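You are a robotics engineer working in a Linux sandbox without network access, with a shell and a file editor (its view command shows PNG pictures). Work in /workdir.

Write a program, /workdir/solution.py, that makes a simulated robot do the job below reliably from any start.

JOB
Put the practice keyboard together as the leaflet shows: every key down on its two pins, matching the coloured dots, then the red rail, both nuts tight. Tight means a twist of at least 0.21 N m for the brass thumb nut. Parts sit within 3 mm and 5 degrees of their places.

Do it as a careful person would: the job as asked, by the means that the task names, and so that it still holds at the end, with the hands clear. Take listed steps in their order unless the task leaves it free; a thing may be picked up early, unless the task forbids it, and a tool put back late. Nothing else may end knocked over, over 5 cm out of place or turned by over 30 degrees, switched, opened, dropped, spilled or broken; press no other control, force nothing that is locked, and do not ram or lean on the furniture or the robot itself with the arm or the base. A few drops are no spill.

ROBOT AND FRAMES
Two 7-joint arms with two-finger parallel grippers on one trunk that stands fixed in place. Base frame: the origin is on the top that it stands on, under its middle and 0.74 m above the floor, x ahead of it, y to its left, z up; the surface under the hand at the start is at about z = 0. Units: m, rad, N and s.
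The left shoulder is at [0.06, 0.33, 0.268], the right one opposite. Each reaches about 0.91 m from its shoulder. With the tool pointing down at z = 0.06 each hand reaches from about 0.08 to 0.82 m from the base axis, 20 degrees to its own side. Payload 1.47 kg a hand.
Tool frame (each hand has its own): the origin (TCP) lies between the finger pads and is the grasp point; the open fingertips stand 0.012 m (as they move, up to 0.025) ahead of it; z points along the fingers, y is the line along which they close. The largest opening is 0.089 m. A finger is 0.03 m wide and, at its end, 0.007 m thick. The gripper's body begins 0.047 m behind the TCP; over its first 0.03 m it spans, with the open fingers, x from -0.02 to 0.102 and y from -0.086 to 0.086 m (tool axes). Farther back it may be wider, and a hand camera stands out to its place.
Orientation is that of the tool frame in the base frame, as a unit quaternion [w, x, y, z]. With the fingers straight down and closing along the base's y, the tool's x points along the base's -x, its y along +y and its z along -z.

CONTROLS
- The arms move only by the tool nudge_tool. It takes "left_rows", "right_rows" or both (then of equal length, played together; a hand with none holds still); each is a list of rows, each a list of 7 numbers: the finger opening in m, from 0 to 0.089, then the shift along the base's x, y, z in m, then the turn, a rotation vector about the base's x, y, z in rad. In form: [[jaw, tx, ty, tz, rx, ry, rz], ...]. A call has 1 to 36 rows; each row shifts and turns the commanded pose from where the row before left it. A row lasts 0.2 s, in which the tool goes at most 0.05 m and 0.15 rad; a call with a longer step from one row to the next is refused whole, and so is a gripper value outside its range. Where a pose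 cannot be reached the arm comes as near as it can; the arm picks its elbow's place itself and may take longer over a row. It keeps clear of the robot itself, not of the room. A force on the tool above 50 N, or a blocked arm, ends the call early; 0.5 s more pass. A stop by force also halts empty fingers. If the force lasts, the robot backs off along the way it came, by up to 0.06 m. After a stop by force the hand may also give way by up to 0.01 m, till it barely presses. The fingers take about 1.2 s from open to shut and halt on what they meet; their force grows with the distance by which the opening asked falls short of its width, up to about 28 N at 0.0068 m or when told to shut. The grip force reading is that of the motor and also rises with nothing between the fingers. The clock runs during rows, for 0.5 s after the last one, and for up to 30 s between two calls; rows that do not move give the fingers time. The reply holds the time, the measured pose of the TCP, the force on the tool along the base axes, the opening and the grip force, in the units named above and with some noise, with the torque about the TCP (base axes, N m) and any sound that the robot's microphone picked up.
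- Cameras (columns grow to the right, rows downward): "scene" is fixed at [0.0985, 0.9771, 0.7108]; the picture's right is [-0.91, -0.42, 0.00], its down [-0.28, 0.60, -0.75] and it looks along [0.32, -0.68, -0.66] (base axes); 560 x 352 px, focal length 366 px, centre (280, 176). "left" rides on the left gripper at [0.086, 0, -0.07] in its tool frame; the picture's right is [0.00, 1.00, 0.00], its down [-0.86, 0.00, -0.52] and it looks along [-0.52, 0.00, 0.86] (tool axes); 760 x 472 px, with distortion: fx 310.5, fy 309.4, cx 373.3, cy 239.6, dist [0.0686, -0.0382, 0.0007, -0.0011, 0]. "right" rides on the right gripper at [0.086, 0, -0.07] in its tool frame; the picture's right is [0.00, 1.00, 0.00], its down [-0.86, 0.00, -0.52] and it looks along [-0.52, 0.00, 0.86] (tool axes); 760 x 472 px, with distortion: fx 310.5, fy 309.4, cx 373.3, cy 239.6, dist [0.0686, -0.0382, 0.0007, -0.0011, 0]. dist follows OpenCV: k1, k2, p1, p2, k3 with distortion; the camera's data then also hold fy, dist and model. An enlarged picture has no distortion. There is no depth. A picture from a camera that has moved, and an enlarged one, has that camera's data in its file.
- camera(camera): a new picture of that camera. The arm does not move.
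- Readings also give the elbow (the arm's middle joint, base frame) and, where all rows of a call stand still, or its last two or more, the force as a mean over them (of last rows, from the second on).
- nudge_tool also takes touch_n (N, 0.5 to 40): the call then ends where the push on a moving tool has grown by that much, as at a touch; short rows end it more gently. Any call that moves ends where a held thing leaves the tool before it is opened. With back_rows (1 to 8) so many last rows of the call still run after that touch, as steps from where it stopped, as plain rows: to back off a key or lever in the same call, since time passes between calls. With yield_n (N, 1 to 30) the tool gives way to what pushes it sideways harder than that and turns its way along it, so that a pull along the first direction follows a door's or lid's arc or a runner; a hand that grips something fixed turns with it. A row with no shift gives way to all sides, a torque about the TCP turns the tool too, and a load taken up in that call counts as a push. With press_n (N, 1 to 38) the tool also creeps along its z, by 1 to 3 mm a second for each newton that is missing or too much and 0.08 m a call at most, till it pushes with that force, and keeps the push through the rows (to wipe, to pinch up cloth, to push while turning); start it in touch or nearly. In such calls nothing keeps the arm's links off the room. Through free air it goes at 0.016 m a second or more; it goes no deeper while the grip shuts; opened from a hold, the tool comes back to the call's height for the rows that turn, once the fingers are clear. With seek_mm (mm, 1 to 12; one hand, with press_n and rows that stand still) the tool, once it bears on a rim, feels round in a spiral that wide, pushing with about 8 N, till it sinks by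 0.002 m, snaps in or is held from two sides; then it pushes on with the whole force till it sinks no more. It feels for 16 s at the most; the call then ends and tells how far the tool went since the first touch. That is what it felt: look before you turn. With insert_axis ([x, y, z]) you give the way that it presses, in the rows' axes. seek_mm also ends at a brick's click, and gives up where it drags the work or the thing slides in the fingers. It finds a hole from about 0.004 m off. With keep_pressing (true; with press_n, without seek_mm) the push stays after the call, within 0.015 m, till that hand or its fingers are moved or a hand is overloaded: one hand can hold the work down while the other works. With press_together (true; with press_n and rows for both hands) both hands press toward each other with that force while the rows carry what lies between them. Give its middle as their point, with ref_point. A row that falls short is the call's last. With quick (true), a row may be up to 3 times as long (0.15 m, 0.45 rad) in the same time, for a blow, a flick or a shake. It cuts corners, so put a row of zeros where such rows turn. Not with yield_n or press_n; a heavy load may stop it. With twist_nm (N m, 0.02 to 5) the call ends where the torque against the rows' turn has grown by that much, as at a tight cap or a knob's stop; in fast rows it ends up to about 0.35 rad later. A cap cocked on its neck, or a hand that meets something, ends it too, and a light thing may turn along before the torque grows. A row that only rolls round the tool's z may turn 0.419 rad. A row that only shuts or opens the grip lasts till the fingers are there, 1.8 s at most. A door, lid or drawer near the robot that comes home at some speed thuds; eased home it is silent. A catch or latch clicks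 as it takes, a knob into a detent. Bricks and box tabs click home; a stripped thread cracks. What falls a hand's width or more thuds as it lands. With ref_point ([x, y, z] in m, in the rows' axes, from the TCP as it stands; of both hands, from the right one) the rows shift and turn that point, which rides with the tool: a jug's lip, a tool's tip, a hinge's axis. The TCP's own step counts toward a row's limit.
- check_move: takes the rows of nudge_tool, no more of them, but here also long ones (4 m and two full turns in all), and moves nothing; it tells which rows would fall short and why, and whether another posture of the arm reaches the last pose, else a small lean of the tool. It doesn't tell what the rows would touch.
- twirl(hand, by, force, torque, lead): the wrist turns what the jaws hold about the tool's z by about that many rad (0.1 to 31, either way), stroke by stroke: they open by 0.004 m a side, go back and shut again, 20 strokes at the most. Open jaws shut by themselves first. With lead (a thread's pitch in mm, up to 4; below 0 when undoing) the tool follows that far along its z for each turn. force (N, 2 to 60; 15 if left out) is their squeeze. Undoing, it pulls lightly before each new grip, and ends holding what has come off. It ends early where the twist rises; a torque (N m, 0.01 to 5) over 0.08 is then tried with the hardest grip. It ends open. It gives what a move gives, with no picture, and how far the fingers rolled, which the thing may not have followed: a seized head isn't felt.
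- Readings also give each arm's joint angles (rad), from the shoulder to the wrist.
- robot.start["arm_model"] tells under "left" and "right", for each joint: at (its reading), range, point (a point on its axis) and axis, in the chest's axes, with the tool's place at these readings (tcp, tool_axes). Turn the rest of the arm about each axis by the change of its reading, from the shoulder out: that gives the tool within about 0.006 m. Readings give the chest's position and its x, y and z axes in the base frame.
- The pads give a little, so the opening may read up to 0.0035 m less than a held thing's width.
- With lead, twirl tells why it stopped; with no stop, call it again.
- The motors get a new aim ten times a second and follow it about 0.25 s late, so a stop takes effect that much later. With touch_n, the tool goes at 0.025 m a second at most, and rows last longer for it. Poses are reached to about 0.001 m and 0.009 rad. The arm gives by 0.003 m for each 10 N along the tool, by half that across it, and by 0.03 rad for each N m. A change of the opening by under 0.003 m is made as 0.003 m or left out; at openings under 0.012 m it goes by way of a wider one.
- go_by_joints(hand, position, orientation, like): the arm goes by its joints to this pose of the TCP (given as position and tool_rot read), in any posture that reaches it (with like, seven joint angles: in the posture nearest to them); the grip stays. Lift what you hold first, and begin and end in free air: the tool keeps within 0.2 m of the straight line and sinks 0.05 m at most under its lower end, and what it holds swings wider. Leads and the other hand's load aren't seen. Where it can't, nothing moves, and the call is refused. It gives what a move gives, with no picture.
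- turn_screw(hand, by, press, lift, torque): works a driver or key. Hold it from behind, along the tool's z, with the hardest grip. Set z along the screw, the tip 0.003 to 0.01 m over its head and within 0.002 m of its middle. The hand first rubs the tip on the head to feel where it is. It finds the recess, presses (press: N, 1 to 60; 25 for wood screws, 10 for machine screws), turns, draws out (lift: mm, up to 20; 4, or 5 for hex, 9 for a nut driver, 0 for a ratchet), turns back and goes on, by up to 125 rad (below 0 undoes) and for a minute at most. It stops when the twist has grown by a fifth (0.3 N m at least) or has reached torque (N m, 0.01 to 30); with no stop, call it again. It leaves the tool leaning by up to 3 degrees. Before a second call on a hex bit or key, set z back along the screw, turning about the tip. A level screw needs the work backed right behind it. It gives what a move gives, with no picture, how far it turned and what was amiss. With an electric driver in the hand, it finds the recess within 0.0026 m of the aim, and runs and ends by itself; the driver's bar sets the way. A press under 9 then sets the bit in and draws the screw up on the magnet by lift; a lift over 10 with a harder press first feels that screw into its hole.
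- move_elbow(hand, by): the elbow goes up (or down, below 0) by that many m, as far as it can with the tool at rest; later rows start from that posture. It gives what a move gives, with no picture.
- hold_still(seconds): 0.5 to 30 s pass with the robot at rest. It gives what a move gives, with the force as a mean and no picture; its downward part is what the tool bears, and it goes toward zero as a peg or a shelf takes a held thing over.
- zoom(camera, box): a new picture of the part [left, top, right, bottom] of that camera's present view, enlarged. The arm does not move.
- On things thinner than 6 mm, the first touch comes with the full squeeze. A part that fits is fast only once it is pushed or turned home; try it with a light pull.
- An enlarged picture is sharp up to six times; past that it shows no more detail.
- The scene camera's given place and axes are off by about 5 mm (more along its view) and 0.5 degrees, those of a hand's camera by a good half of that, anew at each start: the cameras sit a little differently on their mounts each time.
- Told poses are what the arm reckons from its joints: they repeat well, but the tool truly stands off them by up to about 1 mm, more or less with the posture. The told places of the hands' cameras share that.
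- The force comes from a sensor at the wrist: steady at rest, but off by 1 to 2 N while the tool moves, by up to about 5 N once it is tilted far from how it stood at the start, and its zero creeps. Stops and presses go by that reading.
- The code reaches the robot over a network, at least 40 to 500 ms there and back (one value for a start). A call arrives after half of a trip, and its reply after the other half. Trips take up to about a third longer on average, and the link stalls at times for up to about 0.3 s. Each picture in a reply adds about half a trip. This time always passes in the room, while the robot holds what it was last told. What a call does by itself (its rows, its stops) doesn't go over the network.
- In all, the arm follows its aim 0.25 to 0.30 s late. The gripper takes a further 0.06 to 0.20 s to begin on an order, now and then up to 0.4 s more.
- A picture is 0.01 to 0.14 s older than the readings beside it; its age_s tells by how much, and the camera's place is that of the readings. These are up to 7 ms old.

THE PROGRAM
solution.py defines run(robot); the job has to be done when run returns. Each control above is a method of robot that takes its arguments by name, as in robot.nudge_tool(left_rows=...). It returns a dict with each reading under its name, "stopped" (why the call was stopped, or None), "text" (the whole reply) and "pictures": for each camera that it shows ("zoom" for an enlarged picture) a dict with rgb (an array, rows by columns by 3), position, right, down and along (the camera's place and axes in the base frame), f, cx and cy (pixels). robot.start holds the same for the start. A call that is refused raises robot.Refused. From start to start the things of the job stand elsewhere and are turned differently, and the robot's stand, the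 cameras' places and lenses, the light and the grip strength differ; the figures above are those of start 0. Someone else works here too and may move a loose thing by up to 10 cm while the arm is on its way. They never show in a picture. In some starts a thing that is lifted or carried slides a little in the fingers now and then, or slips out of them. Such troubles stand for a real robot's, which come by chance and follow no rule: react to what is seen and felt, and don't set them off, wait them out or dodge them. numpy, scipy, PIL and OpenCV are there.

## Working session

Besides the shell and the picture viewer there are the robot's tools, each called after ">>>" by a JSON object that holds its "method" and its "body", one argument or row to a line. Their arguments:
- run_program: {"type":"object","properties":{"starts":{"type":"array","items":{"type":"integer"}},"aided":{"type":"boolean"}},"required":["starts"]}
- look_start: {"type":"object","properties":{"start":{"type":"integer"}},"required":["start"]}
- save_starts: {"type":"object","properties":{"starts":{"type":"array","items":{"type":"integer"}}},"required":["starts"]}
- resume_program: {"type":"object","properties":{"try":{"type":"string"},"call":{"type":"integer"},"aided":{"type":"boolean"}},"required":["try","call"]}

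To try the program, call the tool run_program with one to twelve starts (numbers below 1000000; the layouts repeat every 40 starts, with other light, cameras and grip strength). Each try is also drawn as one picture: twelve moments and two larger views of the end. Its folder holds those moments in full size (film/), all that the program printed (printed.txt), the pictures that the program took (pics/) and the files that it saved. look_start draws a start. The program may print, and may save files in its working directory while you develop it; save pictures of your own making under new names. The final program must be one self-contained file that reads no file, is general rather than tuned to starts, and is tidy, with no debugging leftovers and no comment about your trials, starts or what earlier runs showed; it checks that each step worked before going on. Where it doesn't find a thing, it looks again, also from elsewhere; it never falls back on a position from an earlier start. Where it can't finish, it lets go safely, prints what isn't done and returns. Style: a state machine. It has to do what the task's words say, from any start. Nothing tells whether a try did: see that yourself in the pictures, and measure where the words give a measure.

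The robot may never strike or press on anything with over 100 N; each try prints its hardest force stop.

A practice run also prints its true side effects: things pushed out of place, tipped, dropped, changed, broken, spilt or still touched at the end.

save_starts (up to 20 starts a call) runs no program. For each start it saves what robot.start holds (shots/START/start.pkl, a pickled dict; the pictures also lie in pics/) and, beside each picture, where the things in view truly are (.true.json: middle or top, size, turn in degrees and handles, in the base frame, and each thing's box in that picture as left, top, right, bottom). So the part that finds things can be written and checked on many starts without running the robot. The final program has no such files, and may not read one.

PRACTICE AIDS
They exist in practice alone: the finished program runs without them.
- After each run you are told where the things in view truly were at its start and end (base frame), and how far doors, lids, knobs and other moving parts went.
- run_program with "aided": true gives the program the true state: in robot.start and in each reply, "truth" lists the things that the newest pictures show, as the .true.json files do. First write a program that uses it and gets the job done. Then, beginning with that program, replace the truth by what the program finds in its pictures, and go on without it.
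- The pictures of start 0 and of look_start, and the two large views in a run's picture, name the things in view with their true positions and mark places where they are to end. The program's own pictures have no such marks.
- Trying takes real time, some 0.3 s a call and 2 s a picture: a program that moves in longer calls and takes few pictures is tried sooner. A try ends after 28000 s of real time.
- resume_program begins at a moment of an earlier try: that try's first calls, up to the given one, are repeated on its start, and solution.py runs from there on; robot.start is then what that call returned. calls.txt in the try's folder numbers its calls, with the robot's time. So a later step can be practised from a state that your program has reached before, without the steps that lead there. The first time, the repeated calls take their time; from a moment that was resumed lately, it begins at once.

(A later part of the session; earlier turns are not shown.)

```bash
cd /workdir && cat src/f_machine.py
```

```text
class Assembly:
    """The state machine. Each state is the method of its name and returns the next state."""

    def __init__(self, robot):
        self.robot = robot
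        self.arms = [Arm(robot, "left"), Arm(robot, "right")]
        self.steps = leaflet()
        self.frame = None       # the frame's pose
        self.loose = []         # sightings of the parts that are not fitted yet
        self.leads = []         # places where a missing part may lie
        self.unfound = Counter()    # the parts that the last survey did not see
        self.viewed = np.zeros(TABLE_CELLS.shape[:2], bool)
        self.bare = np.zeros(TABLE_CELLS.shape[:2], bool)       # where the table's top has been seen
        self.field = None       # the table's cells among which the parts lay at first
        self.foreign = None     # those where other things stand, or the table has ended
        self.arm, self.step, self.plan = self.arms[0], self.steps[0], None
        self.held = None        # the part's pose in the hand, while one is held
        self.screw = None       # the hand's place on a nut that sits on its stud and is not tight yet
        self.placed = False     # whether the step's part has been let go in its seat and awaits its check
        self.failed = []        # hand poses at which a grasp came to nothing
        self.visits = Counter()

    def run(self):
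        state = State.ORIENT
        while state is not State.FINISH and self.visits[state] < MOST_VISITS * (4 if state is State.CHOOSE else 1):
            self.visits[state] += 1
            try:
                state = getattr(self, state.name.lower())()
            except (Halted, self.robot.Refused):
                state = State.RECOVER
        self.finish()

    # ------------------------------------------------------------ what is where

    def needed(self):
        return Counter(step.kind for step in self.steps if not step.fitted)

    def missing(self):
        return self.needed() - Counter(seen.kind for seen in self.loose)

    def screens(self):
        """What stands in the frame and may hide other things."""
        return [(SHAPES[step.kind], self.frame @ step.seat) for step in self.steps if step.fitted]

    def things(self, but=None):
        """The frame and all parts whose places are known, as (shape, pose)."""
        loose = [(SHAPES[seen.kind], seen.pose) for seen in self.loose if seen is not but]
        return [(SHAPES["frame"], self.frame), *self.screens(), *loose]

    def scenery(self):
        """These things, the table and what else stands there, as rows of a point and a material."""
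        other = self.foreign | self.by_robot(0.065)
        columns = (TABLE_CELLS[other][:, None] + grid(0, 0, np.arange(0, CLUTTER_HEIGHT, 0.01))).reshape(-1, 3)
        pieces = [(TABLE_CELLS[~other], MATERIAL_NAMES.index("table")), (columns, MATERIAL_NAMES.index("any"))]
        pieces += [(apply(where, shape.skin[:, :3]), shape.skin[:, 6]) for shape, where in self.things()]
        return np.vstack([np.c_[points, np.broadcast_to(material, len(points))] for points, material in pieces])

    def obstacles(self, but=None):
        """Points on top of these things."""
        return np.vstack([apply(self.frame, PIN_TIPS), *(shape.roof(where) for shape, where in self.things(but))])

    def in_frame(self, points, margin=0.0):
        return (np.abs(apply(inverse(self.frame), points)[..., :2]) - margin < (0.15, 0.113)).all(-1)

    def by_robot(self, radius):
        """The table's cells round the arms' bases and the trunk."""
        return np.linalg.norm(TABLE_CELLS[..., None, :2] - self.arm.posts, axis=-1).min(-1) < radius

    def clutter(self):
        """The cells under whatever else stands on the table."""
        return self.foreign & self.viewed & ~self.by_robot(POST_RADIUS)

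    def map_table(self):
        """Notes the parts' field, and where no view has shown the table over a broad patch though no part lies there."""
        points = self.obstacles()
        self.field = within(TABLE_CELLS[..., :2], (0, points[:, 1].min() - 0.02), (FAR_LIMIT, points[:, 1].max() + 0.02))
        unseen = ~self.bare & (ndimage.distance_transform_edt(~on_cells(points)) * CELL > 0.02)
        unseen = ndimage.binary_closing(unseen, np.ones((5, 5)))
        self.foreign = ndimage.binary_propagation(ndimage.binary_opening(unseen, np.ones((8, 8))), mask=unseen)

    def take_stock(self, view, kinds, centre=None, radius=0.5):
        """Notes the parts of these kinds that a picture shows on the table, and returns them."""
        bare, shown = view.shows_table(TABLE_CELLS)
        self.viewed |= shown
        self.bare |= bare
        eye, nearer = view.camera[:3, 3], 1 - FELT_Z * MM / view.camera[2, 3]
        found = [seen for kind in kinds for seen in detect(view, kind, centre, radius)
                 if believable(seen) and min(arm.polar(seen.pose)[0] for arm in self.arms) < 0.8
                 and not (self.screens() and self.in_frame(eye + nearer * (seen.pose[:3, 3] - eye)))]
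        for seen in found:
            def same(other):
                near = apart(other.pose, seen.pose) < 0.018
                return other.kind == seen.kind and (near or seen.kind not in ("black", "nut"))
            if all(other.merit < seen.merit for other in self.loose if same(other)):
                self.loose = [other for other in self.loose if not same(other)] + [seen]
        return found

    def find_missing(self, views, cells, kinds):
        """The best account that a part of one of these kinds gives of what some pictures show over some cells."""
        scenery = self.scenery()
        remainders = [Remainder(view, scenery) for view in views]
        cells = cells & ~self.by_robot(0.07) & ~self.foreign
        points = (TABLE_CELLS[cells][:, None] + grid(0, 0, np.arange(0.008, 0.11, 0.008))).reshape(-1, 3)
        found = [find_anyhow(remainders, kind, points[(points[:, 2] < 0.035) | self.in_frame(points, 0.1 * (kind != "nut"))])
                 for kind in kinds]
        return max(found, key=lambda seen: seen.count * max(seen.colour, 0))

    def lose(self, part):
        self.loose = [seen for seen in self.loose if seen is not part]
        self.leads.append(part.middle)

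    def holds_part(self):
        return self.arm.jaw == 0 and self.arm.opening > 0.005

    def see_held(self, view):
        """Measures the part in the fingers; tells whether it was seen there."""
        kind, pads = self.plan.part.kind, backed(self.plan.grasp.hand, -0.02)
        slides = [pads @ pose((x * MM, 0, z * MM), 0, pitch) @ inverse(pads)
                  for x, z, pitch in grid((-14, -7, 0, 7, 14), (-4, 0), (-0.15, 0, 0.15))]
        seen = search(view, kind, view.hand @ self.held, slides, RAIL_IN_HAND if kind == "rail" else IN_HAND)
        found = seen.share > 0.5 and seen.ends > 0.4
        if found:
            self.held = inverse(view.hand) @ seen.pose
        return found

    def see_frame(self, view, screens=()):
        """Measures the frame again; tells whether it was seen at or near its last place."""
        screens = [*self.screens(), *screens]
        seen = search(view, "dots", self.frame, ROUND_ABOUT, STANDING, screens, 0.7)
        found = seen.share > 0.6 and seen.count > 60
        if found:
            self.frame = refit(view, "frame", seen.pose, STANDING, 1.5 * MM, screens).pose
        return found

    def find_frame(self):
        """Looks for the frame from higher up, in case it has been moved."""
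        side = 0.1 * np.cos(2.0 * sum(self.visits.values()))
        place = np.array([min(self.frame[0, 3], 0.42) - 0.08, self.frame[1, 3] + side, 0.45])
        self.arm.travel(camera_over(place, heading(self.arm.aim), 0.4), self.load())
        for seen in detect(self.arm.look(), "dots", self.frame[:2, 3], 0.3)[:1]:
            if believable(seen):
                self.frame = flat(seen.pose)

    def load(self):
        return () if self.held is None else apply(self.held, SHAPES[self.plan.part.kind].corners)

    # ------------------------------------------------------------ planning

    def ways(self, part, arm):
        """Grasps of a part, each with the seat that it serves, if any, and what speaks against it."""
        kind, seat = part.kind, self.step.seat
        places = () if part.astray else fitting_places(kind)
        for along in places:
            against = abs(along - places[0])
            if kind == "nut":
                for yaw in np.arange(16) * np.pi / 8:
                    yield side_grasp(kind, 0, 0, yaw), seat @ pose(yaw=arm.side * np.pi / 2 - heading(self.frame) - yaw), 0
            elif kind == "rail":
                for turn in (0, np.pi):
                    yield side_grasp(kind, along), seat @ pose(yaw=turn), against
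                    yield side_grasp(kind, -along, 0, np.pi), seat @ pose(yaw=turn), against
            else:
                yield side_grasp(kind, along), seat, against
        if kind == "nut":
            yield from ((grasp, None, 1 + against) for grasp, against in turning_grasps(part.pose))
            return
        for quarter in (0, 1, -1, 2):
            if (part.pose @ pose(roll=quarter * np.pi / 2))[2, 2] < 0.55:
                continue
            for along, yaw, pitch in itertools.product(moving_places(kind), (0, np.pi), (0, 0.25, -0.25, 0.5, -0.5)):
                against = 1 + 3 * abs(along) + abs(pitch) + 0.5 * abs(quarter)
                yield side_grasp(kind, along, quarter, yaw, pitch), None, against

    def plans(self, part, arm):
        """The ways to take a part that are in an arm's reach, with their costs."""
        points = np.vstack([self.obstacles(part), TABLE_CELLS[::2, ::2].reshape(-1, 3) - (0, 0, 0.003)])
        points, clutter = (points[np.linalg.norm(points[:, :2] - part.middle[:2], axis=1) < 0.26]
                           for points in (points, TABLE_CELLS[self.clutter()] + (0, 0, CLUTTER_HEIGHT)))
        margins = (0.009, 0.006, 0.003) if part.astray else (0.006, 0.002) if part.kind == "nut" else (0.0035, 0.002)
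        for grasp, seat, cost in self.ways(part, arm):
            hand = part.pose @ grasp.hand
            reach = onward = np.linalg.norm(apply(hand, WRIST)[:2] - arm.shoulder)
            if seat is not None:
                pick, place = arm.polar(hand), arm.polar(self.frame @ seat @ grasp.hand)
                onward = place[0]
                cost += 0.02 * abs(pick[2] - place[2]) + 0.02 * abs(place[2] - np.pi)
                if arm.too_far(self.frame @ seat @ grasp.hand):
                    continue
            if reach < NEAREST or hand[2, 2] < 0.6 or arm.too_far(hand) or arm.too_far(backed(hand, HOVER)):
                continue
            cost += max(reach, onward) + 2 * max(0.26 - reach, 0) + 2 * (1 - hand[2, 2]) + 100 * arm.intrusion(hand)
            cost += 2 * sum(apart(other, hand) < 0.009 and np.trace(inverse(other) @ hand) > 3.97 for other in self.failed)
            for margin in margins:
                room = gripper_clearance(hand, grasp.width + 2 * margin, points)
                if room > 0.002:
                    break
            cost += 20 * max(0.006 - room, 0) + 1500 * min(max(0.0005 - room, 0), 0.004) + 100 * (margins[0] - margin)
            cost += 150 * min(max(-gripper_clearance(hand, grasp.width + 2 * margin, clutter), 0), 0.02)
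            yield Plan(cost, part, arm, grasp, grasp.width + 2 * margin, seat)

    def best_plan(self, parts, arms):
        """The cheapest plan that an arm can carry out; that arm is given the room for it."""
        plans = [plan for part in parts for arm in arms for plan in self.plans(part, arm)]
        for plan in sorted(plans, key=lambda plan: plan.cost)[:40]:
            self.use(plan.arm)
            from_posts = np.linalg.norm(plan.arm.posts - plan.hand[:2, 3], axis=1).min()
            easy = from_posts > 0.27 and plan.arm.polar(plan.hand)[0] < 0.6 and plan.hand[2, 2] > 0.99
            if easy or plan.arm.can_reach(plan.hand):
                return plan
        return None

    def free_spot(self, hand):
        """A pose on the table for the held part, with room round it and in easy reach of the hand that holds it so."""
        free = self.field & self.bare & ~on_cells(self.obstacles()) & ~self.by_robot(POST_RADIUS)
        room = ndimage.distance_transform_edt(np.pad(free, 1))[1:-1, 1:-1] * CELL
        room = np.minimum(room, ndimage.distance_transform_edt(~self.clutter()) * CELL / 3)
        fitter = min(self.arms, key=lambda other: other.polar(self.frame @ self.step.seat)[0])
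        places, spots = TABLE_CELLS[::2, ::2].reshape(-1, 3), []
        gripper = apply(hand, MM * np.array(grid((-112, -70), (-25, 25), 63) + grid((-15, 15), (-30, 30), -25)))
        outline = np.vstack([SHAPES[self.plan.part.kind].corners, gripper[gripper[:, 2] < 0.09]])
        for yaw in heading(self.frame) + np.arange(12) * np.pi / 6:
            turned = pose(yaw=yaw)
            under = (places[:, None] + apply(turned, outline) - TABLE_CELLS[0, 0]) / CELL
            least = ndimage.map_coordinates(room, [under[..., 0], under[..., 1]], order=0).min(1)
            cost = 30 * np.maximum(0.03 - least, 0) + 0.03 * abs(wrap(yaw - heading(self.frame)))
            cost += 0.3 * np.linalg.norm(places[:, :2] - self.frame[:2, 3], axis=1)
            for user, wrist in ((self.arm, apply(turned @ hand, WRIST)), (fitter, np.zeros(3))):
                reach = np.linalg.norm((places + wrist)[:, :2] - user.shoulder, axis=1)
                from_posts = np.linalg.norm((places + wrist)[:, None, :2] - user.posts, axis=-1).min(1)
                cost += 20 * np.maximum(np.abs(reach - 0.44) - 0.19, 0) + 20 * np.maximum(0.21 - from_posts, 0)
            spots.append((cost.min(), pose(places[cost.argmin()], yaw)))
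        return min(spots, key=lambda spot: spot[0])[1]

    def release_pose(self):
        """The held part's pose in the frame as it is let go."""
        if self.step.kind == "nut":
            return raised(self.plan.seat, 0.004)
        return self.plan.seat if self.step.kind == "rail" else key_release(self.step, self.held)

    # ------------------------------------------------------------ small actions

    def park(self, arm):
        parked = pose((0.25, 0.62 * arm.side, HIGH), 1.3 * arm.side)
        if np.linalg.norm(arm.aim[:3, 3] - parked[:3, 3]) > 0.02:
            arm.rise_to(HIGH - 0.1)
            arm.unwind()
            arm.rise_to(HIGH)
            arm.travel(parked)

    def use(self, arm):
        """Makes room for one arm by parking the other at its own side."""
        for self.arm in self.arms:
            if self.arm is not arm:
                self.park(self.arm)
        self.arm = arm

    def let_go(self):
        self.held = None
        self.arm.grip(self.arm.opening + 0.006)

    def lift(self):
        """Takes the held part straight up, till all of it is clear of the things on the table."""
        lowest = apply(self.arm.aim, self.load())[:, 2].min()
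        self.arm.rise_to(max(CARRY_HEIGHT, self.arm.aim[2, 3] + 0.11 - lowest))
< truncated lines 265-337 >
        """Looks over the whole table for the loose parts."""
        self.loose, views = [], []
        for view in self.panorama():
            views.append(view)
            self.take_stock(view, self.needed())
        found, self.loose = sorted(self.loose, key=lambda seen: -seen.share * seen.colour), []
        for seen in found:
            if self.missing()[seen.kind]:
                self.loose.append(seen)
        if self.field is None:
            self.map_table()
        self.unfound = self.missing()
        traces = [self.find_missing(views, self.viewed, [kind]) for kind in self.unfound]
        self.leads = [trace.middle for trace in traces if trace.count > 0]
        return State.CHOOSE

    def choose(self):
        """Takes the leaflet's next step, and settles the part and the arm for it. Fallen parts are seen to first."""
        step = next((step for step in self.steps if not step.fitted), None)
        if step is None:
            return State.FINISH
        if step is not self.step:
            self.step, self.visits, self.failed = step, Counter(), []
        self.arm.rise_to(CARRY_HEIGHT)
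        self.unfound &= self.missing()
        if self.missing() and self.leads:
            return State.HUNT
        self.leads = []
        if self.missing() - self.unfound:
            return State.SURVEY
        astray = sorted((seen for seen in self.loose if seen.astray), key=lambda seen: -seen.middle[2])
        for parts in [*([seen] for seen in astray), [seen for seen in self.loose if seen.kind == step.kind]]:
            plan = self.best_plan(parts, self.arms)
            if plan is not None:
                self.plan = plan
                return State.GRASP if plan.part.astray else State.LOCATE
        return State.SURVEY

    def hunt(self):
        """Looks round a place where a missing part may lie, any way up and on top of anything.

        A fallen part that is found off the pictures' middle, or is small, gets a second and closer look.
        """
        place = self.leads.pop()
        views = self.circle(place, 0.13, 0.35)
        self.examine(views, place)
        for seen in self.loose:
            off = np.linalg.norm((seen.middle - place)[:2])
            if seen.astray and off < 0.3 and (off > 0.07 or seen.kind == "nut"):
                closer = self.circle(seen.middle, *((0.11, 0.24) if seen.kind == "nut" else (0.13, 0.33)))
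                self.examine(views + closer, seen.middle)
                break
        return State.CHOOSE

    def locate(self):
        """Looks at the chosen part and its neighbours from close by, and from elsewhere if it is not there."""
        arm, expected = self.arm, self.plan.part
        arm.jaw = OPEN
        arm.unwind()
        self.loose.remove(expected)
        for turn, back, height in ((0, 0.06, 0.26), (0.8, 0.1, 0.45)):
            arm.follow(arm.route(arm.lookout(expected.pose[:3, 3], heading(self.plan.hand) + turn, back, height)))
            view = arm.look()
            found = self.take_stock(view, [expected.kind], expected.pose[:2, 3], 0.28)
            if not self.missing()[expected.kind]:
                break
        near = [seen for seen in found if apart(seen.pose, expected.pose) < 0.02]
        if not near:
            self.leads.append(expected.middle)
            return State.CHOOSE
        part = near[0]
        self.loose = [seen for seen in self.loose if seen.kind != part.kind or apart(seen.pose, part.pose) > 0.018]
        for other in self.loose:
            if apart(other.pose, part.pose) < 0.25 and not other.astray:
                seen = refit(view, other.kind, flat(other.pose), reach=7 * MM)
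                if seen.share > 0.6 and seen.count > 40:
                    other.pose = seen.pose
        self.loose.append(part)
        plan = self.best_plan([part], [arm])
        if plan is None:
            return State.CHOOSE
        self.plan = plan
        return State.GRASP

    def grasp(self):
        """Grips the part. One that is missed more than once is looked for afresh."""
        arm, plan = self.arm, self.plan
        arm.unwind()
        self.failed.append(plan.hand)
        holding = self.close_on_part() and arm.opening > 0.008
        as_planned = abs(arm.opening - plan.grasp.width) < 0.004
        if not holding or not (as_planned or plan.part.astray):
            arm.grip(max(arm.opening + 0.004 * (arm.jaw == 0), plan.opening))
            arm.withdraw()
            if plan.part.astray or len(self.failed) > 1:
                self.lose(plan.part)
            return State.CHOOSE
        self.failed.pop()
        self.loose.remove(plan.part)
        self.held = inverse(plan.grasp.hand)
        if plan.seat is not None:
            return State.CARRY
        return State.HANDOVER if plan.grasp.quarter and as_planned else State.SHIFT

    def close_on_part(self):
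        """Goes down to the part, checks its place once more if it is to be fitted, and shuts the fingers."""
        arm, plan = self.arm, self.plan
        hover = backed(plan.hand, HOVER)
        arm.jaw = plan.opening
        arm.travel(raised(hover, max(CARRY_HEIGHT - hover[2, 3], 0.04)))
        if arm.feel(hover) > 0.002:
            return False
        if plan.seat is not None:
            seen = refit(arm.look(), plan.part.kind, flat(plan.part.pose), reach=3 * MM)
            if seen.share < 0.5 or seen.colour < 0.2 or seen.ends < 0.4 or apart(seen.pose, plan.part.pose) > 0.004:
                return False
            plan.part.pose = flat(seen.pose)
        if arm.feel(plan.hand) > (0.004 if plan.part.astray else 0.002):
            return False
        arm.grip(0)
        return True

    def handover(self):
        """Rights a toppled part by a quarter turn: it is held out aslant, and the other hand takes it by its next face."""
        giver, plan, given = self.arm, self.plan, self.plan.grasp
        taker = next(arm for arm in self.arms if arm is not giver)
        way = -np.copysign(1, given.along)
        quarter = given.quarter - np.sign(given.quarter)
        taken = side_grasp(plan.part.kind, given.along + 0.11 * way, quarter, np.pi * (way > 0))
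        between = pose(roll=-(given.quarter + taken.quarter) * np.pi / 4) @ pose((-(given.along + taken.along) / 2, 0, 0))
        where = max((pose(MEETING, yaw) @ between for yaw in (0, np.pi)),
                    key=lambda option: (option @ given.hand)[1, 2] * giver.side)
        self.lift()
        giver.travel(where @ given.hand, self.load())
        taker.jaw = taken.width + 0.035
        taker.travel(backed(where @ taken.hand, 0.09))
        if taker.feel(where @ taken.hand) < 0.004:
            taker.grip(0)
        passed = taker.jaw == 0 and abs(taker.opening - taken.width) < 0.005
        if passed:
            self.arm, self.held, plan.arm, plan.grasp = taker, inverse(taken.hand), taker, taken
        free = giver if passed else taker
        free.grip(free.opening + 0.025)
        free.withdraw(0.09)
        self.use(self.arm)
        return State.HANDOVER if passed and taken.quarter else State.SHIFT

    def shift(self):
        """Sets the part down at a free spot. Unless it is then sure to stand upright, it is looked for afresh."""
        arm, kind, grasp = self.arm, self.plan.part.kind, self.plan.grasp
        lying = raised(grasp.lying, -apply(grasp.lying, SHAPES[kind].skin[:, :3])[:, 2].min())
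        spot = self.free_spot(lying @ grasp.hand)
        self.lift()
        arm.travel(raised(spot @ lying @ grasp.hand, 0.12), self.load())
        sure = lying[2, 2] > 0.99 and abs(arm.opening - grasp.width) < 0.004
        sure = sure and not (kind == "nut" and self.plan.part.astray) and self.see_held(arm.look())
        arm.feel(raised(spot @ lying, -0.001) @ inverse(self.held))
        self.let_go()
        self.loose.append(Sighting(kind, spot))
        if not sure:
            self.lose(self.loose[-1])
        arm.withdraw()
        return State.CHOOSE

    def carry(self):
        """Brings the part over the frame and measures both in one picture."""
        arm, kind, again = self.arm, self.step.kind, self.visits[State.CARRY] - 1
        hand = self.plan.seat @ self.plan.grasp.hand
        place = (-0.04, 0.6 * hand[1, 3] + 0.03 * np.sin(2.0 * again), 0.27)
        self.lift()
        arm.travel(self.frame @ camera_over(place, heading(hand), 0.4), self.load())
        view = arm.look()
        if not self.holds_part() or not self.see_held(view):
            return State.RECOVER
        if not self.see_frame(view, [(SHAPES[kind], view.hand @ self.held)]):
            self.find_frame()
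            return State.CARRY
        return State.LOWER

    def lower(self):
        """Lowers the part on its pins or studs, circling over their tips where the fit is close."""
        arm, kind, again = self.arm, self.step.kind, self.visits[State.LOWER] - 1
        goal = self.release_pose()
        tips = (STUD_TIP_Z if kind in ("rail", "nut") else PIN_TIP_Z) * MM - goal[2, 3]
        snags, radius, lean, ends = [(tips - 0.004, tips + 0.002)], again % 5 * 0.45 * MM, 0, [(0, 0, 0)]
        if kind == "rail":
            snags, radius = [(tips - 0.007, tips + 0.005)], 0.7 * MM + radius / 2
            lean, ends = -0.03 * np.sign(self.plan.grasp.along), grid((-0.105, 0.105), 0, 0)
        elif kind == "nut":
            radius += 0.6 * MM
        else:
            snags, ends = snags + [(0, 0.007)], grid((-0.105, 0), 0, 0)
        top = snags[0][1]
        arm.move(self.frame @ raised(goal, top + 0.004) @ pose(pitch=lean) @ inverse(self.held))
        if not self.see_held(arm.look()):
            return State.RECOVER
        goal = self.release_pose()
        way = [self.frame @ part @ inverse(self.held) for part in descent(goal, top, snags, radius, lean)]
        arm.follow(way, touch_n=TOUCH + 2 * (radius > 0))
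        view = arm.look()
        if not self.holds_part():
            return State.RECOVER
        seen = self.see_held(view)
        self.short = short = (apply(inverse(self.frame) @ view.hand @ self.held, ends) - apply(goal, ends))[:, 2].max()
        if not seen or short > (0.005 if kind == "rail" else 0.003 if kind != "nut" else 0.004):
            arm.move(raised(arm.aim, top + 0.01), 0.01)
            return State.SHIFT if again % 5 == 4 else State.CARRY
        if kind == "nut":
            self.screw = pose((arm.aim @ self.held)[:3, 3] + (0, 0, self.plan.grasp.hand[2, 3]))
            return State.TIGHTEN
        return State.RELEASE

    def tighten(self):
        """Screws the nut down stroke by stroke, till two strokes in a row end at the twist asked for."""
        arm, lowest = self.arm, self.step.seat[2, 3] + self.plan.grasp.hand[2, 3]
        bearing = arm.polar(self.screw)[1] + 0.15 * arm.side
        yaws = np.linspace(*sorted((bearing, 1.75 * arm.side), reverse=True), 20)
        if self.held is None:
            arm.jaw = self.plan.opening
            arm.travel(raised(self.screw @ pose(yaw=yaws[0]), 0.04))
            arm.feel(self.screw @ pose(yaw=yaws[0]))
        stops = 0
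        for _ in range(MOST_STROKES):
            self.let_go()
            arm.move(self.screw @ pose(yaw=yaws[0]))
            arm.grip(0)
            if abs(arm.opening - self.plan.grasp.width) > 0.004:
                self.leads.append(self.screw[:3, 3])
                self.screw = None
                return State.RECOVER
            sunk = np.minimum(PITCH * (yaws[0] - yaws) / (2 * np.pi), max(self.screw[2, 3] - lowest, 0))
            arm.follow([self.screw @ pose((0, 0, -z), yaw) for yaw, z in zip(yaws[1:], sunk[1:])], twist_nm=TIGHT)
            self.screw = raised(self.screw, -np.interp(-heading(arm.hand), -yaws, sunk))
            stops = stops + 1 if "torque" in (arm.reply["stopped"] or "") else 0
            if stops == 2:
                return State.RELEASE
        self.let_go()
        return State.FINISH

    def release(self):
        self.placed = True
        self.let_go()
        self.arm.withdraw()
        return State.INSPECT

    def inspect(self):
        """Looks whether the part lies in its seat. If three views do not show it there, it is fitted anew."""
        arm, step, again = self.arm, self.step, (self.visits[State.INSPECT] - 1) % 3
        y = step.seat[1, 3]
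        aside = 0.4 * y if step.kind in ("rail", "nut") else y - np.copysign(0.11, y)
        yaw = heading(self.plan.seat @ self.plan.grasp.hand) + (0, 0.4, -0.4)[again]
        arm.rise_to(0.14)
        arm.travel(self.frame @ camera_over((-0.045, aside, 0.27 + 0.02 * again), yaw, 0.4))
        view = arm.look()
        if not self.see_frame(view, [(SHAPES[step.kind], self.frame @ step.seat)]):
            self.find_frame()
            return State.INSPECT
        seat = self.frame @ step.seat
        seen = refit(view, step.kind, seat, SEATED, screens=self.screens())
        points = SHAPES[step.kind].corners
        self.off = off = np.abs(apply(inverse(seat) @ seen.pose, points) - points).max(0)
        step.fitted = seen.share > 0.6 and seen.colour > 0.2 and (off < (0.003, 0.003, 0.0045)).all()
        if again < 2 and not step.fitted:
            return State.INSPECT
        self.placed = False
        if step.fitted:
            self.screw = None
            return State.CHOOSE
        self.leads.append(seat[:3, 3])
        return State.CHOOSE if self.screw is None else State.TIGHTEN

    def recover(self):
        """After a move that was stopped or a part that is not where it was: backs off and takes stock."""
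        arm = self.arm
        arm.grip(arm.jaw)
        if self.held is not None and not self.holds_part():
            self.leads.append(apply(arm.hand @ self.held, SHAPES[self.plan.part.kind].middle))
            self.held = None
        if self.held is None:
            arm.grip(min(max(arm.opening + 0.004, 0.015), OPEN))
        arm.follow(arm.line(raised(arm.aim, max(CARRY_HEIGHT - arm.aim[2, 3], 0.03)), 0.02))
        self.use(arm)
        arm.unwind(self.load())
        if self.held is not None:
            return State.SHIFT if self.plan.seat is None or self.visits[State.RECOVER] % 2 == 0 else State.CARRY
        if self.placed:
            return State.INSPECT
        if self.screw is not None:
            return State.TIGHTEN
        if not all(arm.calibrated for arm in self.arms):
            return State.ORIENT
        return State.SURVEY if self.field is None else State.CHOOSE

    def finish(self):
        """Puts down what is still held, takes the hands away and tells what is not done."""
        try:
            if self.held is not None and self.holds_part():
                self.shift()
            for arm in self.arms:
                self.park(arm)
        except (Halted, self.robot.Refused):
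            print("A hand could not be moved clear.")
        for step in self.steps:
            if not step.fitted:
                print(f"Not done: {step.name}")


def run(robot):
    Assembly(robot).run()
```

```bash
cd /workdir && sed -n 260,340p src/f_machine.py; cat src/e_job.py
```

```text
    def lift(self):
        """Takes the held part straight up, till all of it is clear of the things on the table."""
        lowest = apply(self.arm.aim, self.load())[:, 2].min()
        self.arm.rise_to(max(CARRY_HEIGHT, self.arm.aim[2, 3] + 0.11 - lowest))

    def panorama(self):
        """Yields pictures of the whole table, each time from slightly different places."""
        aside = 0.03 * np.sin(2.0 * (self.visits[State.ORIENT] + self.visits[State.SURVEY] - 1))
        for arm in self.arms:
            arm.jaw = OPEN
            arm.rise_to(HIGH)
        for arm in sorted(self.arms, key=lambda arm: arm is not self.arm):
            self.use(arm)
            arm.unwind()
            for x, y, yaw in LOOKOUTS:
                arm.follow(arm.route(camera_over((x + abs(aside), (y + aside) * arm.side, 0.46), yaw * arm.side, 0.3)))
                yield arm.look()

    def circle(self, place, back, height):
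        """Pictures of a place from four sides."""
        self.use(min(self.arms, key=lambda arm: abs(np.linalg.norm(place[:2] - arm.shoulder) - 0.42)))
        arm, views = self.arm, []
        arm.jaw = OPEN
        arm.unwind()
        turns = 0.7 + 0.25 * np.sin(2.0 * self.visits[State.HUNT]) + np.arange(4) * 1.45
        for turn in turns[::-1] if arm.polar(arm.aim)[2] > np.pi else turns:
            arm.follow(arm.route(arm.lookout(place, arm.polar(pose(place))[1] + turn * arm.side, back, height)))
            views.append(arm.look())
        return views

    def examine(self, views, place):
        """Settles what lies round a place, from several pictures of it."""
        near = [seen for seen in self.loose if np.linalg.norm((seen.middle - place)[:2]) < 0.2]
        self.loose = [seen for seen in self.loose if seen not in near]
        self.loose += filter(None, (confirm_upright(views, seen) for seen in near))
        cells = np.linalg.norm((TABLE_CELLS - place)[..., :2], axis=-1) < 0.22
        while self.missing():
            seen = self.find_missing(views, cells, self.missing())
            if seen.colour < BORNE_OUT or seen.count < 0.07 * len(SHAPES[seen.kind].skin):
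                break
            self.loose.append(confirm_upright(views, seen) or seen)

    # ------------------------------------------------------------ states

    def orient(self):
        """Looks for the frame, by its row of coloured dots."""
        for view in self.panorama():
            for seen in filter(believable, detect(view, "dots")):
                self.frame = flat(seen.pose)
                return State.CALIBRATE
        return State.ORIENT

    def calibrate(self):
        """Finds how each camera sits on its hand, from the frame seen under several turns."""
        for arm in self.arms:
            if arm.calibrated:
                continue
            self.use(arm)
            arm.unwind()
            views, frames = [], []
            for x, y, z, yaw, tilt in STUDY:
                arm.follow(arm.route(pose(self.frame[:3, 3]) @ camera_over((x, y * arm.side, z), yaw * arm.side, tilt)))
                view = arm.look()
                seen = search(view, "frame", flat(self.frame), ROUND_ABOUT, LYING, enough=0.72)
                if seen.share > 0.6:
                    self.frame = refit(view, "frame", seen.pose).pose
                    views.append(view)
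                    frames.append(self.frame)
            if len(views) < 4:
                return State.ORIENT
            mount_error, frame, share = find_mount_error(views, frames)
            if share < 0.6:
                return State.ORIENT
            arm.mount_error, arm.calibrated, self.frame = mount_error, True, frame
        return State.SURVEY

    def survey(self):
        """Looks over the whole table for the loose parts."""
        self.loose, views = [], []
        for view in self.panorama():


# ---------------------------------------------------------------- the job

@dataclass
class Step:
    """One line of the leaflet: a kind of part and its pose in the frame when it is in place."""
    name: str
    kind: str
    seat: np.ndarray
    fitted: bool = False


def leaflet():
    def at(x, y, z, yaw=0.0):
        return pose(np.array([x, y, z]) * MM, yaw)

    steps = [Step(f"white key {note}", note, at(WHITE_PIN_X, y, FELT_Z)) for note, y in zip(NOTES, WHITE_Y)]
    steps += [Step(f"black key {k + 1}", "black", at(BLACK_PIN_X, y, FELT_Z)) for k, y in enumerate(BLACK_Y)]
    steps.append(Step("red rail", "rail", at(STUD_X, 0, CHEEK_Z, np.pi / 2)))
    steps += [Step(f"thumb nut {k + 1}", "nut", at(STUD_X, y, CHEEK_Z + 14)) for k, y in enumerate((STUD_Y, -STUD_Y))]
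    return steps


def fitting_places(kind):
    """Where along a part it is gripped to be put in its seat, the best place first.

    Keys are held behind the balance pins and clear of the studs.
    """
    if kind in ("rail", "nut"):
        return np.arange(-15, -80, -15) * MM if kind == "rail" else np.zeros(1)
    in_frame = np.array([55, 60] if kind in (NOTES[0], NOTES[-1]) else [55, 65, 75, 85])
    return (in_frame - (BLACK_PIN_X if kind == "black" else WHITE_PIN_X)) * MM


def moving_places(kind):
    """Where along a key or the rail it can be gripped just to move it."""
    ends = SHAPES[kind].corners[:, 0]
    return np.linspace(ends.min() + 0.008, ends.max() - 0.008, 18)


@dataclass
class Grasp:
    """A way to hold a part."""
    hand: np.ndarray        # in the part's own frame
    width: float
    lying: np.ndarray       # how the part is turned when this hand sets it down
    along: float = 0.0
    quarter: int = 0


def side_grasp(kind, along, quarter=0, yaw=0.0, pitch=0.0):
    """The grasp at a place along a part, from above its top or some quarter turns round its length."""
    face, skin = pose(roll=quarter * np.pi / 2), SHAPES[kind].skin[:, :3]
    section = apply(inverse(face), skin[np.abs(skin[:, 0] - along) < 0.016])
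    (_, left, bottom), (_, right, top) = section.min(0), section.max(0)
    depth = {"rail": 0.009, "nut": 0.011}.get(kind, 0.008)
    tips = bottom + np.clip(top - bottom - depth, 0.003 + 0.015 * abs(np.sin(pitch)), 0.012)
    hand = backed(face @ pose((along, (left + right) / 2, tips), yaw, pitch), fingertip(right - left))
    return Grasp(hand, right - left, inverse(face), along, quarter)


def turning_grasps(nut):
    """Grasps across the wheel of a nut that lies at a pose, each with what speaks against it.

    The hand leans one way as it takes the nut and the other way as it sets it down, and so
    turns it toward upright. It may lean less toward its camera's side than away from it.
    """
    tilt, width = np.arccos(np.clip(nut[2, 2], -1, 1)), 2 * WHEEL_RADIUS * MM
    ground = apply(nut, SHAPES["nut"].skin[:, :3])[:, 2].min()
    wheel = apply(nut, (0, 0, 0.011))
    wheel[2] = max(wheel[2], ground + 0.008)
    yaws = np.arange(16) * np.pi / 8 if np.sin(tilt) < 0.3 else [np.arctan2(nut[1, 2], nut[0, 2])]
    for yaw, (flip, back, forth), off in itertools.product(yaws, ((0, -0.52, 0.78), (np.pi, -0.78, 0.52)), range(-9, 10, 3)):
        for lean in np.linspace(back, forth, 6):
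            tips = pose(wheel, yaw, lean) @ pose((-off * MM, 0, -0.0035))
            if apply(tips, grid((-0.015, 0.015), 0, 0))[:, 2].min() > ground + 0.001:
                left = max(tilt - (lean - back), 0)
                hand = inverse(nut) @ backed(tips @ pose(yaw=flip), fingertip(width))
                lying = pose(pitch=left - tilt) @ pose(yaw=-yaw) @ pose(-nut[:3, 3]) @ nut
                yield Grasp(hand, width, lying), 2 * left + 0.02 * abs(off)


def gripper_clearance(hand, opening, points):
    """How far the gripper stays from the nearest of some points on other things."""
    inner = opening / 2 / MM
    solids = np.array([     # x from, x to, |y| from, |y| to, lowest z: pads, their backs, links, body, camera
        (-15.5, 15.5, inner, inner + 7.3, -25), (-9, 9, inner, inner + 14, -16.5), (-14, 14, inner, inner + 18, 13),
        (-9, 9, inner, inner + 26, 18), (-9, 9, inner, inner + 38, 26), (-9, 9, inner, inner + 60, 32),
        (-31, 26, 0, 52, 46), (-112, -70, 0, 25, 63)]) * MM
    x, y, z = apply(inverse(hand), points).T[:, :, None]
    outside = np.maximum.reduce([solids[:, 0] - x, x - solids[:, 1], solids[:, 2] - abs(y), abs(y) - solids[:, 3],
                                 solids[:, 4] - z])
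    return float(outside.min(initial=0.05))


@dataclass
class Plan:
    """One way to take a part, to its seat or else to a free spot on the table."""
    cost: float
    part: Sighting
    arm: Arm
    grasp: Grasp
    opening: float
    seat: np.ndarray = None     # in the frame

    @property
    def hand(self):
        return self.part.pose @ self.grasp.hand


# Camera places for the left arm, mirrored for the right: over the table (x, y, yaw),
# and about the frame's middle (x, y, z, yaw, tilt).
LOOKOUTS = [(0.42, 0.13, 0.0), (0.18, 0.09, -0.5), (0.27, 0.28, 0.0), (0.26, 0.47, 0.65), (0.33, 0.5, 1.5)]
STUDY = [(-0.02, 0, 0.27, 0, 0.5), (-0.13, 0.09, 0.27, -0.5, 0.3), (-0.14, 0, 0.22, 0, 0.05),
         (-0.13, -0.09, 0.27, 0.6, 0.3), (0, -0.08, 0.25, 1.57, 0.4), (-0.02, -0.1, 0.2, 1.57, 0),
         (0.04, -0.05, 0.29, 2.5, 0.4)]
CARRY_HEIGHT, HOVER = 0.17, 0.05
MEETING = (0.33, 0, 0.17)   # where one hand passes a part to the other
NEAREST = 0.17          # the wrist's least reach from the shoulder
WRIST = (0, 0, 0.15)

# Spreads for the fits. The pads keep a part parallel to themselves.
IN_HAND = (0.002, 0.001, 0.001, 1e-5, 0.03, 0.008)
RAIL_IN_HAND = (0.002, 0.001, 0.0005, 1e-5, 0.03, 1e-5)
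STANDING = (0.003, 0.003, 0.0005, 0.001, 0.001, 0.01)
SEATED = (0.001, 0.0003, 0.003, 0.003, 0.03, 0.003)
ROUND_ABOUT = [pose((x * MM, y * MM, 0)) for x, y, _ in grid((-9, 0, 9), (-9, 0, 9), 0)]

BORNE_OUT = 0.15        # least share of a fallen part that the pictures have to bear out
TIGHT = 0.27            # N m; the job asks for 0.21
PITCH = 0.001
MOST_STROKES, MOST_VISITS = 45, 14

CELL = 0.005
TABLE_CELLS = np.stack(np.meshgrid(np.arange(0, 0.65, CELL), np.arange(-0.85, 0.9, CELL), 0, indexing="ij"), -1)[:, :, 0]
CLUTTER_HEIGHT = 0.12   # assumed for whatever else stands on the table


def believable(seen):
    return seen.share > 0.7 and seen.colour > (0.45 if seen.kind == "nut" else 0.6) and seen.count >= 25


def confirm_upright(views, part):
    """The part as the best of some pictures shows it standing on the table, if one does."""
    middle, upright = SHAPES[part.kind].middle, part.pose[2, 2] > 0.9 or part.kind == "rail"
    if not upright or part.middle[2] > middle[2] + 0.007:
        return None
    guess = pose((*part.middle[:2], 0), heading(part.pose)) @ pose((-middle[0], -middle[1], 0))
    fits = [refit(view, part.kind, guess, reach=7 * MM) for view in views]
    fits = [seen for seen in fits if believable(seen) and seen.share > (0.85 if part.astray else 0.7)]
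    return max(fits, key=lambda seen: seen.merit, default=None)


def on_cells(points):
    """The table's cells that lie under some points."""
    covered = np.zeros(TABLE_CELLS.shape[:2], bool)
    cells = np.rint((points - TABLE_CELLS[0, 0])[:, :2] / CELL).astype(int)
    covered[tuple(cells[((cells >= 0) & (cells < covered.shape)).all(1)].T)] = True
    return covered


def key_release(step, held):
    """A key's pose in the frame as it is let go.

    The fingers have to stay above the neighbours, so the key is tilted nose down
    till its front pin has entered as well; it slides the rest down its pins.
    """
    black = step.kind == "black"
    beside = CHEEK_Z if step.kind in (NOTES[0], NOTES[-1]) else FELT_Z + 20
    front = ((BLACK_FRONT_X - BLACK_PIN_X) if black else (WHITE_FRONT_X - WHITE_PIN_X)) * MM
    tip = apply(inverse(held), [-0.015, 0, -fingertip(0)])
    nose = (FELT_Z + 3.5) * MM
    tilt = np.clip(((beside + 1) * MM - tip[2] - nose) / (tip[0] - front), 0, 0.1)
    return pose(step.seat[:3, 3] + (0, 0, nose - FELT_Z * MM - front * tilt), 0, -tilt)


def descent(goal, height, snags, radius, lean=0.0):
    """A part's poses on its way down to a goal, from a height above it.

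    Within the ranges of height where it may snag on a tip, it creeps and circles by `radius`.
    It leans lengthwise for most of the way, so that one end meets its tip before the other.
    """
    way = []
    while height > 0:
        circling = radius and any(low < height <= high for low, high in snags)
        phase = len(way) * np.pi / 3
        circle = radius * circling * np.array([np.cos(phase), np.sin(phase), 0, 0, 0, 5.5 * np.sin(1.4 * phase)])
        way.append(raised(goal, height) @ twist(circle) @ pose(pitch=lean * min(height / 0.012, 1)))
        creep = 0.3 * MM if circling else 4 * MM
        height = max([height - creep] + [high for _, high in snags if high < height])
    return way + [goal]


class State(Enum):
    ORIENT = auto()
    CALIBRATE = auto()
    SURVEY = auto()
    CHOOSE = auto()
    HUNT = auto()
    LOCATE = auto()
    GRASP = auto()
    HANDOVER = auto()
    SHIFT = auto()
    CARRY = auto()
    LOWER = auto()
    TIGHTEN = auto()
    RELEASE = auto()
    INSPECT = auto()
    RECOVER = auto()
    FINISH = auto()
```

```bash
cd /workdir && cat src/a_base.py src/d_arm.py
```

```text
"""Assembles the practice keyboard: white keys, black keys, stop rail, thumb nuts.

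Parts are located by fitting their outlines to the hand cameras' pictures. Each
one is measured again in the fingers, in the same picture as the frame, before
it is lowered on its pins. `Assembly` at the end of the file is the state machine.
"""
import itertools
from collections import Counter
from dataclasses import dataclass
from enum import Enum, auto

import cv2
import numpy as np
from scipy import ndimage
from scipy.optimize import least_squares
from scipy.spatial.transform import Rotation

MM = 1e-3


# ---------------------------------------------------------------- poses

def pose(position=(0, 0, 0), yaw=0.0, pitch=0.0, roll=0.0):
    """A 4x4 transform from a position and turns about z, then y, then x."""
    out = np.eye(4)
    out[:3, :3] = Rotation.from_euler("ZYX", [yaw, pitch, roll]).as_matrix()
    out[:3, 3] = position
    return out


def twists(sixes):
    """4x4 transforms from rows of a shift and a rotation vector."""
    out = np.tile(np.eye(4), (len(sixes), 1, 1))
    out[:, :3, :3] = Rotation.from_rotvec(sixes[:, 3:6]).as_matrix()
    out[:, :3, 3] = sixes[:, :3]
    return out


def twist(six):
    return twists(np.array([six], float))[0]


def inverse(transform):
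    out = np.eye(4)
    out[:3, :3] = transform[:3, :3].T
    out[:3, 3] = -transform[:3, :3].T @ transform[:3, 3]
    return out


def apply(transform, points):
    return np.asarray(points, float) @ transform[:3, :3].T + transform[:3, 3]


def heading(transform):
    """The direction of a pose's x axis, seen from above."""
    return float(np.arctan2(transform[1, 0], transform[0, 0]))


def raised(transform, height):
    return pose((0, 0, height)) @ transform


def flat(transform):
    return pose((*transform[:2, 3], 0), heading(transform))


def apart(a, b):
    """The distance of two poses, seen from above."""
    return np.linalg.norm(a[:2, 3] - b[:2, 3])


def wrap(angle):
    return (angle + np.pi) % (2 * np.pi) - np.pi


def unit(vectors):
    return vectors / np.maximum(np.linalg.norm(vectors, axis=-1, keepdims=True), 1e-12)


# A "hand" pose is the tool's pose with x and z reversed: z points up the fingers,
# x from the camera's side to the far side, and the fingers close along y.
TOOL_TO_HAND = np.diag([-1.0, 1.0, -1.0, 1.0])


def fingertip(opening):
    """How far the fingertips stand below the TCP at this opening."""
    return float(np.interp(opening, [0, 0.02, 0.036, 0.06, 0.089], [0.025, 0.025, 0.0245, 0.021, 0.012]))



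# ---------------------------------------------------------------- moving

OPEN = 0.089
TOUCH = 4.0             # N
ROW_SHIFT, ROW_TURN, MOST_ROWS = 0.048, 0.145, 36
LEAST_WRIST = -0.6      # the wrist's turn from the arm's bearing lies within one circle from here
ARM_LENGTH, WRIST_HEIGHT, WRIST_OFFSET = 0.632, 0.247, 0.076    # shoulder to wrist; wrist above and beside the TCP
CAMERA_PLACE = np.array([-0.086, 0, 0.07])
HAND_OUTLINE = MM * np.vstack([grid((-105, 40), (-50, 50), 50), grid(0, (-86, 86), 50), grid(0, 0, -25),
                               ring(50, 130), ring(65, 230)])
USUAL_JOINTS = [0.6, -0.6, -0.2, 2.3, -0.1, 1.4]    # all but the last
HIGH = 0.37             # above everything on the table
POST_RADIUS = 0.095     # kept round the arms' bases and the trunk
FAR_LIMIT = 0.52        # beyond this x, the hand goes no farther out than a move's ends lie


def camera_over(place, yaw, tilt):
    """The hand pose that puts the camera at a place; a tilt of 0.54 looks straight down."""
    return pose(place, yaw, tilt) @ pose(-CAMERA_PLACE)


def backed(hand, distance):
    return hand @ pose((0, 0, distance))


def step_between(a, b):
    return np.r_[b[:3, 3] - a[:3, 3], Rotation.from_matrix(b[:3, :3] @ a[:3, :3].T).as_rotvec()]


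def stepped(start, step):
    out = twist(step)
    out[:3, :3], out[:3, 3] = out[:3, :3] @ start[:3, :3], start[:3, 3] + step[:3]
    return out


class Halted(Exception):
    """A move through free air did not get to its end."""


class Arm:
    """One arm with its gripper and camera. `aim` is the hand pose last commanded."""

    def __init__(self, robot, name):
        self.robot, self.name, self.reply = robot, name, robot.start
        self.side = 1 if name == "left" else -1
        shoulders = {hand: np.add(model["point"][0], robot.start["chest position"])[:2]
                     for hand, model in robot.start["arm_model"].items() if hand in ("left", "right")}
        self.shoulder, self.shoulder_height = shoulders[name], robot.start["chest position"][2]
        self.posts = np.array([*shoulders.values(), robot.start["chest position"][:2]])
        self.aim, self.jaw = self.hand, OPEN
        self.mount_error, self.calibrated = np.zeros(6), False

    def reading(self, name):
        return np.array(self.reply[f"{self.name}_{name}"], float)

    @property
    def hand(self):
        tool = np.eye(4)
        tool[:3, :3] = Rotation.from_quat(np.roll(self.reading("tool_rot"), -1)).as_matrix()
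        tool[:3, 3] = self.reading("position")
        return tool @ TOOL_TO_HAND

    @property
    def opening(self):
        return float(self.reading("gripper_width"))

    def look(self):
        picture = self.robot.camera(camera=self.name)["pictures"][self.name]
        return View(picture, self.hand, self.opening, self.mount_error)

    def rows(self, poses):
        return [[self.jaw, *map(float, step_between(a, b))] for a, b in zip([self.aim, *poses], poses)]

    def follow(self, poses, **options):
        """Goes through hand poses, a row each; tells whether the hand got to the last."""
        rows = self.rows([*poses, poses[-1]])
        for first in range(0, len(rows), MOST_ROWS):
            self.reply = self.robot.nudge_tool(**{f"{self.name}_rows": rows[first:first + MOST_ROWS]}, **options)
            if self.reply["stopped"]:
                break
        miss = step_between(poses[-1], self.hand)
        arrived = not self.reply["stopped"] and np.linalg.norm(miss[:3]) < 0.003 and np.linalg.norm(miss[3:]) < 0.03
        self.aim = stepped(poses[-1], 0.25 * miss) if arrived else self.hand
        return arrived

    def grip(self, opening):
        self.jaw = float(opening)
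        self.follow([self.aim])

    def line(self, target, pace=ROW_SHIFT):
        """Hand poses straight to a target, `pace` apart at most."""
        step = step_between(self.aim, target)
        count = int(max(np.linalg.norm(step[:3]) / pace, np.linalg.norm(step[3:]) / ROW_TURN)) + 1
        return [stepped(self.aim, step * k / count) for k in range(1, count + 1)]

    def move(self, target, pace=ROW_SHIFT):
        if not self.follow(self.line(target, pace)):
            raise Halted

    def feel(self, target):
        """Goes slowly toward a pose till something is touched; returns by how much it fell short."""
        self.follow(self.line(target, 0.005), touch_n=TOUCH)
        return np.linalg.norm(self.hand[:3, 3] - target[:3, 3])

    def withdraw(self, distance=0.04):
        self.move(self.drawn_in(backed(self.aim, distance)), 0.015)

    def rise_to(self, height, pace=ROW_SHIFT):
        if self.aim[2, 3] < height - 0.003:
            self.move(self.drawn_in(raised(self.aim, height - self.aim[2, 3])), pace)

    def unwind(self, load=()):
        """Takes the arm back to its usual posture, if its shoulder has wound up over many moves."""
        joints = self.reading("joint angles")
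        if abs(joints[0] - USUAL_JOINTS[0]) < 1.3 and abs(joints[2]) < 1.15:
            return
        wrist = np.clip(self.polar(self.aim)[2], 0.5, 5)
        usual = self.from_polar((0.29, -0.3 * self.side, wrist, HIGH, 0, 0))
        self.follow(self.line(self.drawn_in(raised(self.aim, max(HIGH - 0.1 - self.aim[2, 3], 0)))))
        self.follow(self.route(usual, load))
        turn = np.roll(Rotation.from_matrix((usual @ TOOL_TO_HAND)[:3, :3]).as_quat(), 1)
        self.reply = self.robot.go_by_joints(hand=self.name, position=usual[:3, 3].tolist(), orientation=turn.tolist(),
                                             like=[*USUAL_JOINTS, float(wrist - np.pi)])
        self.aim = self.hand

    def polar(self, hand):
        """A hand pose as reach and bearing from the shoulder, wrist turn, height, pitch and roll."""
        away = hand[:2, 3] - self.shoulder
        bearing = np.arctan2(away[1], away[0])
        yaw, pitch, roll = Rotation.from_matrix(hand[:3, :3]).as_euler("ZYX")
        wrist = (self.side * (yaw - bearing) - LEAST_WRIST) % (2 * np.pi) + LEAST_WRIST
        return np.array([np.linalg.norm(away), bearing, wrist, hand[2, 3], pitch, roll])

    def from_polar(self, polar):
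        reach, bearing, wrist, height, pitch, roll = polar
        place = self.shoulder + reach * np.array([np.cos(bearing), np.sin(bearing)])
        return pose((*place, height), bearing + self.side * wrist, pitch, roll)

    def too_far(self, hand):
        x, y, z = apply(inverse(hand), (*self.shoulder, self.shoulder_height))
        return np.hypot(np.hypot(x, y) - WRIST_OFFSET, z - WRIST_HEIGHT) > ARM_LENGTH

    def drawn_in(self, hand):
        """A hand pose, brought as much nearer to the shoulder as the arm's length demands."""
        inward = pose((*0.004 * unit(self.shoulder - hand[:2, 3]), 0))
        for _ in range(100):
            if not self.too_far(hand):
                break
            hand = inward @ hand
        return hand

    def intrusion(self, hand, body=HAND_OUTLINE, far=1.0):
        """How deep the hand comes into the room kept round the posts, or beyond `far` along x."""
        points = apply(hand, body)
        into_post = POST_RADIUS - np.linalg.norm(points[:, None, :2] - self.posts, axis=-1).min(-1)
        beyond = (points[:, 0] - far) * (points[:, 2] < 0.3)
        return max((into_post * (points[:, 2] < 0.42)).max(), beyond.max(), 0)

    def lookout(self, place, yaw, back, height):
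        """A hand pose from which the camera looks at a place on the table, as near to the wish as the room allows."""
        def candidate(turn, farther):
            tilt = 0.54 - np.arctan2(back + farther, height)
            hand = pose((*place[:2], 0), yaw + turn) @ camera_over((-back - farther, 0, height), 0, tilt)
            reach, _, wrist = self.polar(hand)[:3]
            awkward = self.intrusion(hand, far=FAR_LIMIT + 0.02) + max(0.24 - reach, 0)
            awkward += apart(hand, self.drawn_in(hand)) + 0.02 * (wrist < 0.1 or wrist > 5.4)
            return 0.06 * abs(turn) + abs(farther) + 10 * awkward, hand

        options = itertools.product(np.arange(-6, 6) * np.pi / 6, (0, 0.06, 0.12, 0.18))
        return min((candidate(*option) for option in options), key=lambda entry: entry[0])[1]

    def sweep(self, corners):
        """Hand poses, a row apart, through corners given in polar form."""
        poses = []
        for a, b in zip(corners, corners[1:]):
            reach, bearing, wrist, height, pitch, roll = b - a
            way = np.linalg.norm([reach, bearing * max(a[0], b[0]), height])
            turn = np.linalg.norm([bearing + self.side * wrist, abs(pitch) + abs(roll)])
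            count = int(max(way / ROW_SHIFT, turn / ROW_TURN, abs(wrist) / (1.5 * ROW_TURN))) + 1
            poses += [self.from_polar(a + (b - a) * k / count) for k in range(1, count + 1)]
        return poses

    def route(self, target, load=()):
        """A way to a pose that keeps the hand and its load off the robot and the far side of the table."""
        target = self.drawn_in(target)
        start, end = self.polar(self.aim), self.polar(target)
        by_joint = self.reading("joint angles")[6] + np.pi - 0.2
        start[2] = by_joint + wrap(start[2] - by_joint)
        routes = [self.sweep([start, end])]
        for x, y in itertools.product((0.26, 0.32, 0.38), np.linspace(self.aim[1, 3], target[1, 3], 4)):
            turning = []
            for hand, corner in ((self.aim, start), (target, end)):
                there = self.polar(pose((x, y, max(start[3], end[3])), heading(hand)))
                there[2] = np.clip(corner[2] + wrap(there[2] - corner[2]), LEAST_WRIST, LEAST_WRIST + 2 * np.pi)
                turning.append(there)
            if 0.22 < turning[0][0] < 0.66:
                routes.append(self.sweep([start, *turning, end]))
        body = np.vstack([HAND_OUTLINE, np.reshape(load, (-1, 3))])
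        far = max(FAR_LIMIT, apply(self.aim, body)[:, 0].max(), apply(target, body)[:, 0].max())
        return min(routes, key=lambda way: len(way) + 1e5 * sum(self.intrusion(hand, body, far) ** 2 for hand in way))

    def travel(self, target, load=()):
        if not self.follow(self.route(target, load)):
            raise Halted

    def can_reach(self, target):
        """Whether the arm gets down to a pose and up again."""
        way = self.route(raised(backed(target, 0.05), 0.08))
        way = way[(len(way) - 1) % 3::3] + [backed(target, 0.05), target, raised(target, 0.13)]
        reply = self.robot.check_move(**{f"{self.name}_rows": self.rows(way[-MOST_ROWS:])})
        return "every row is in reach" in reply
```

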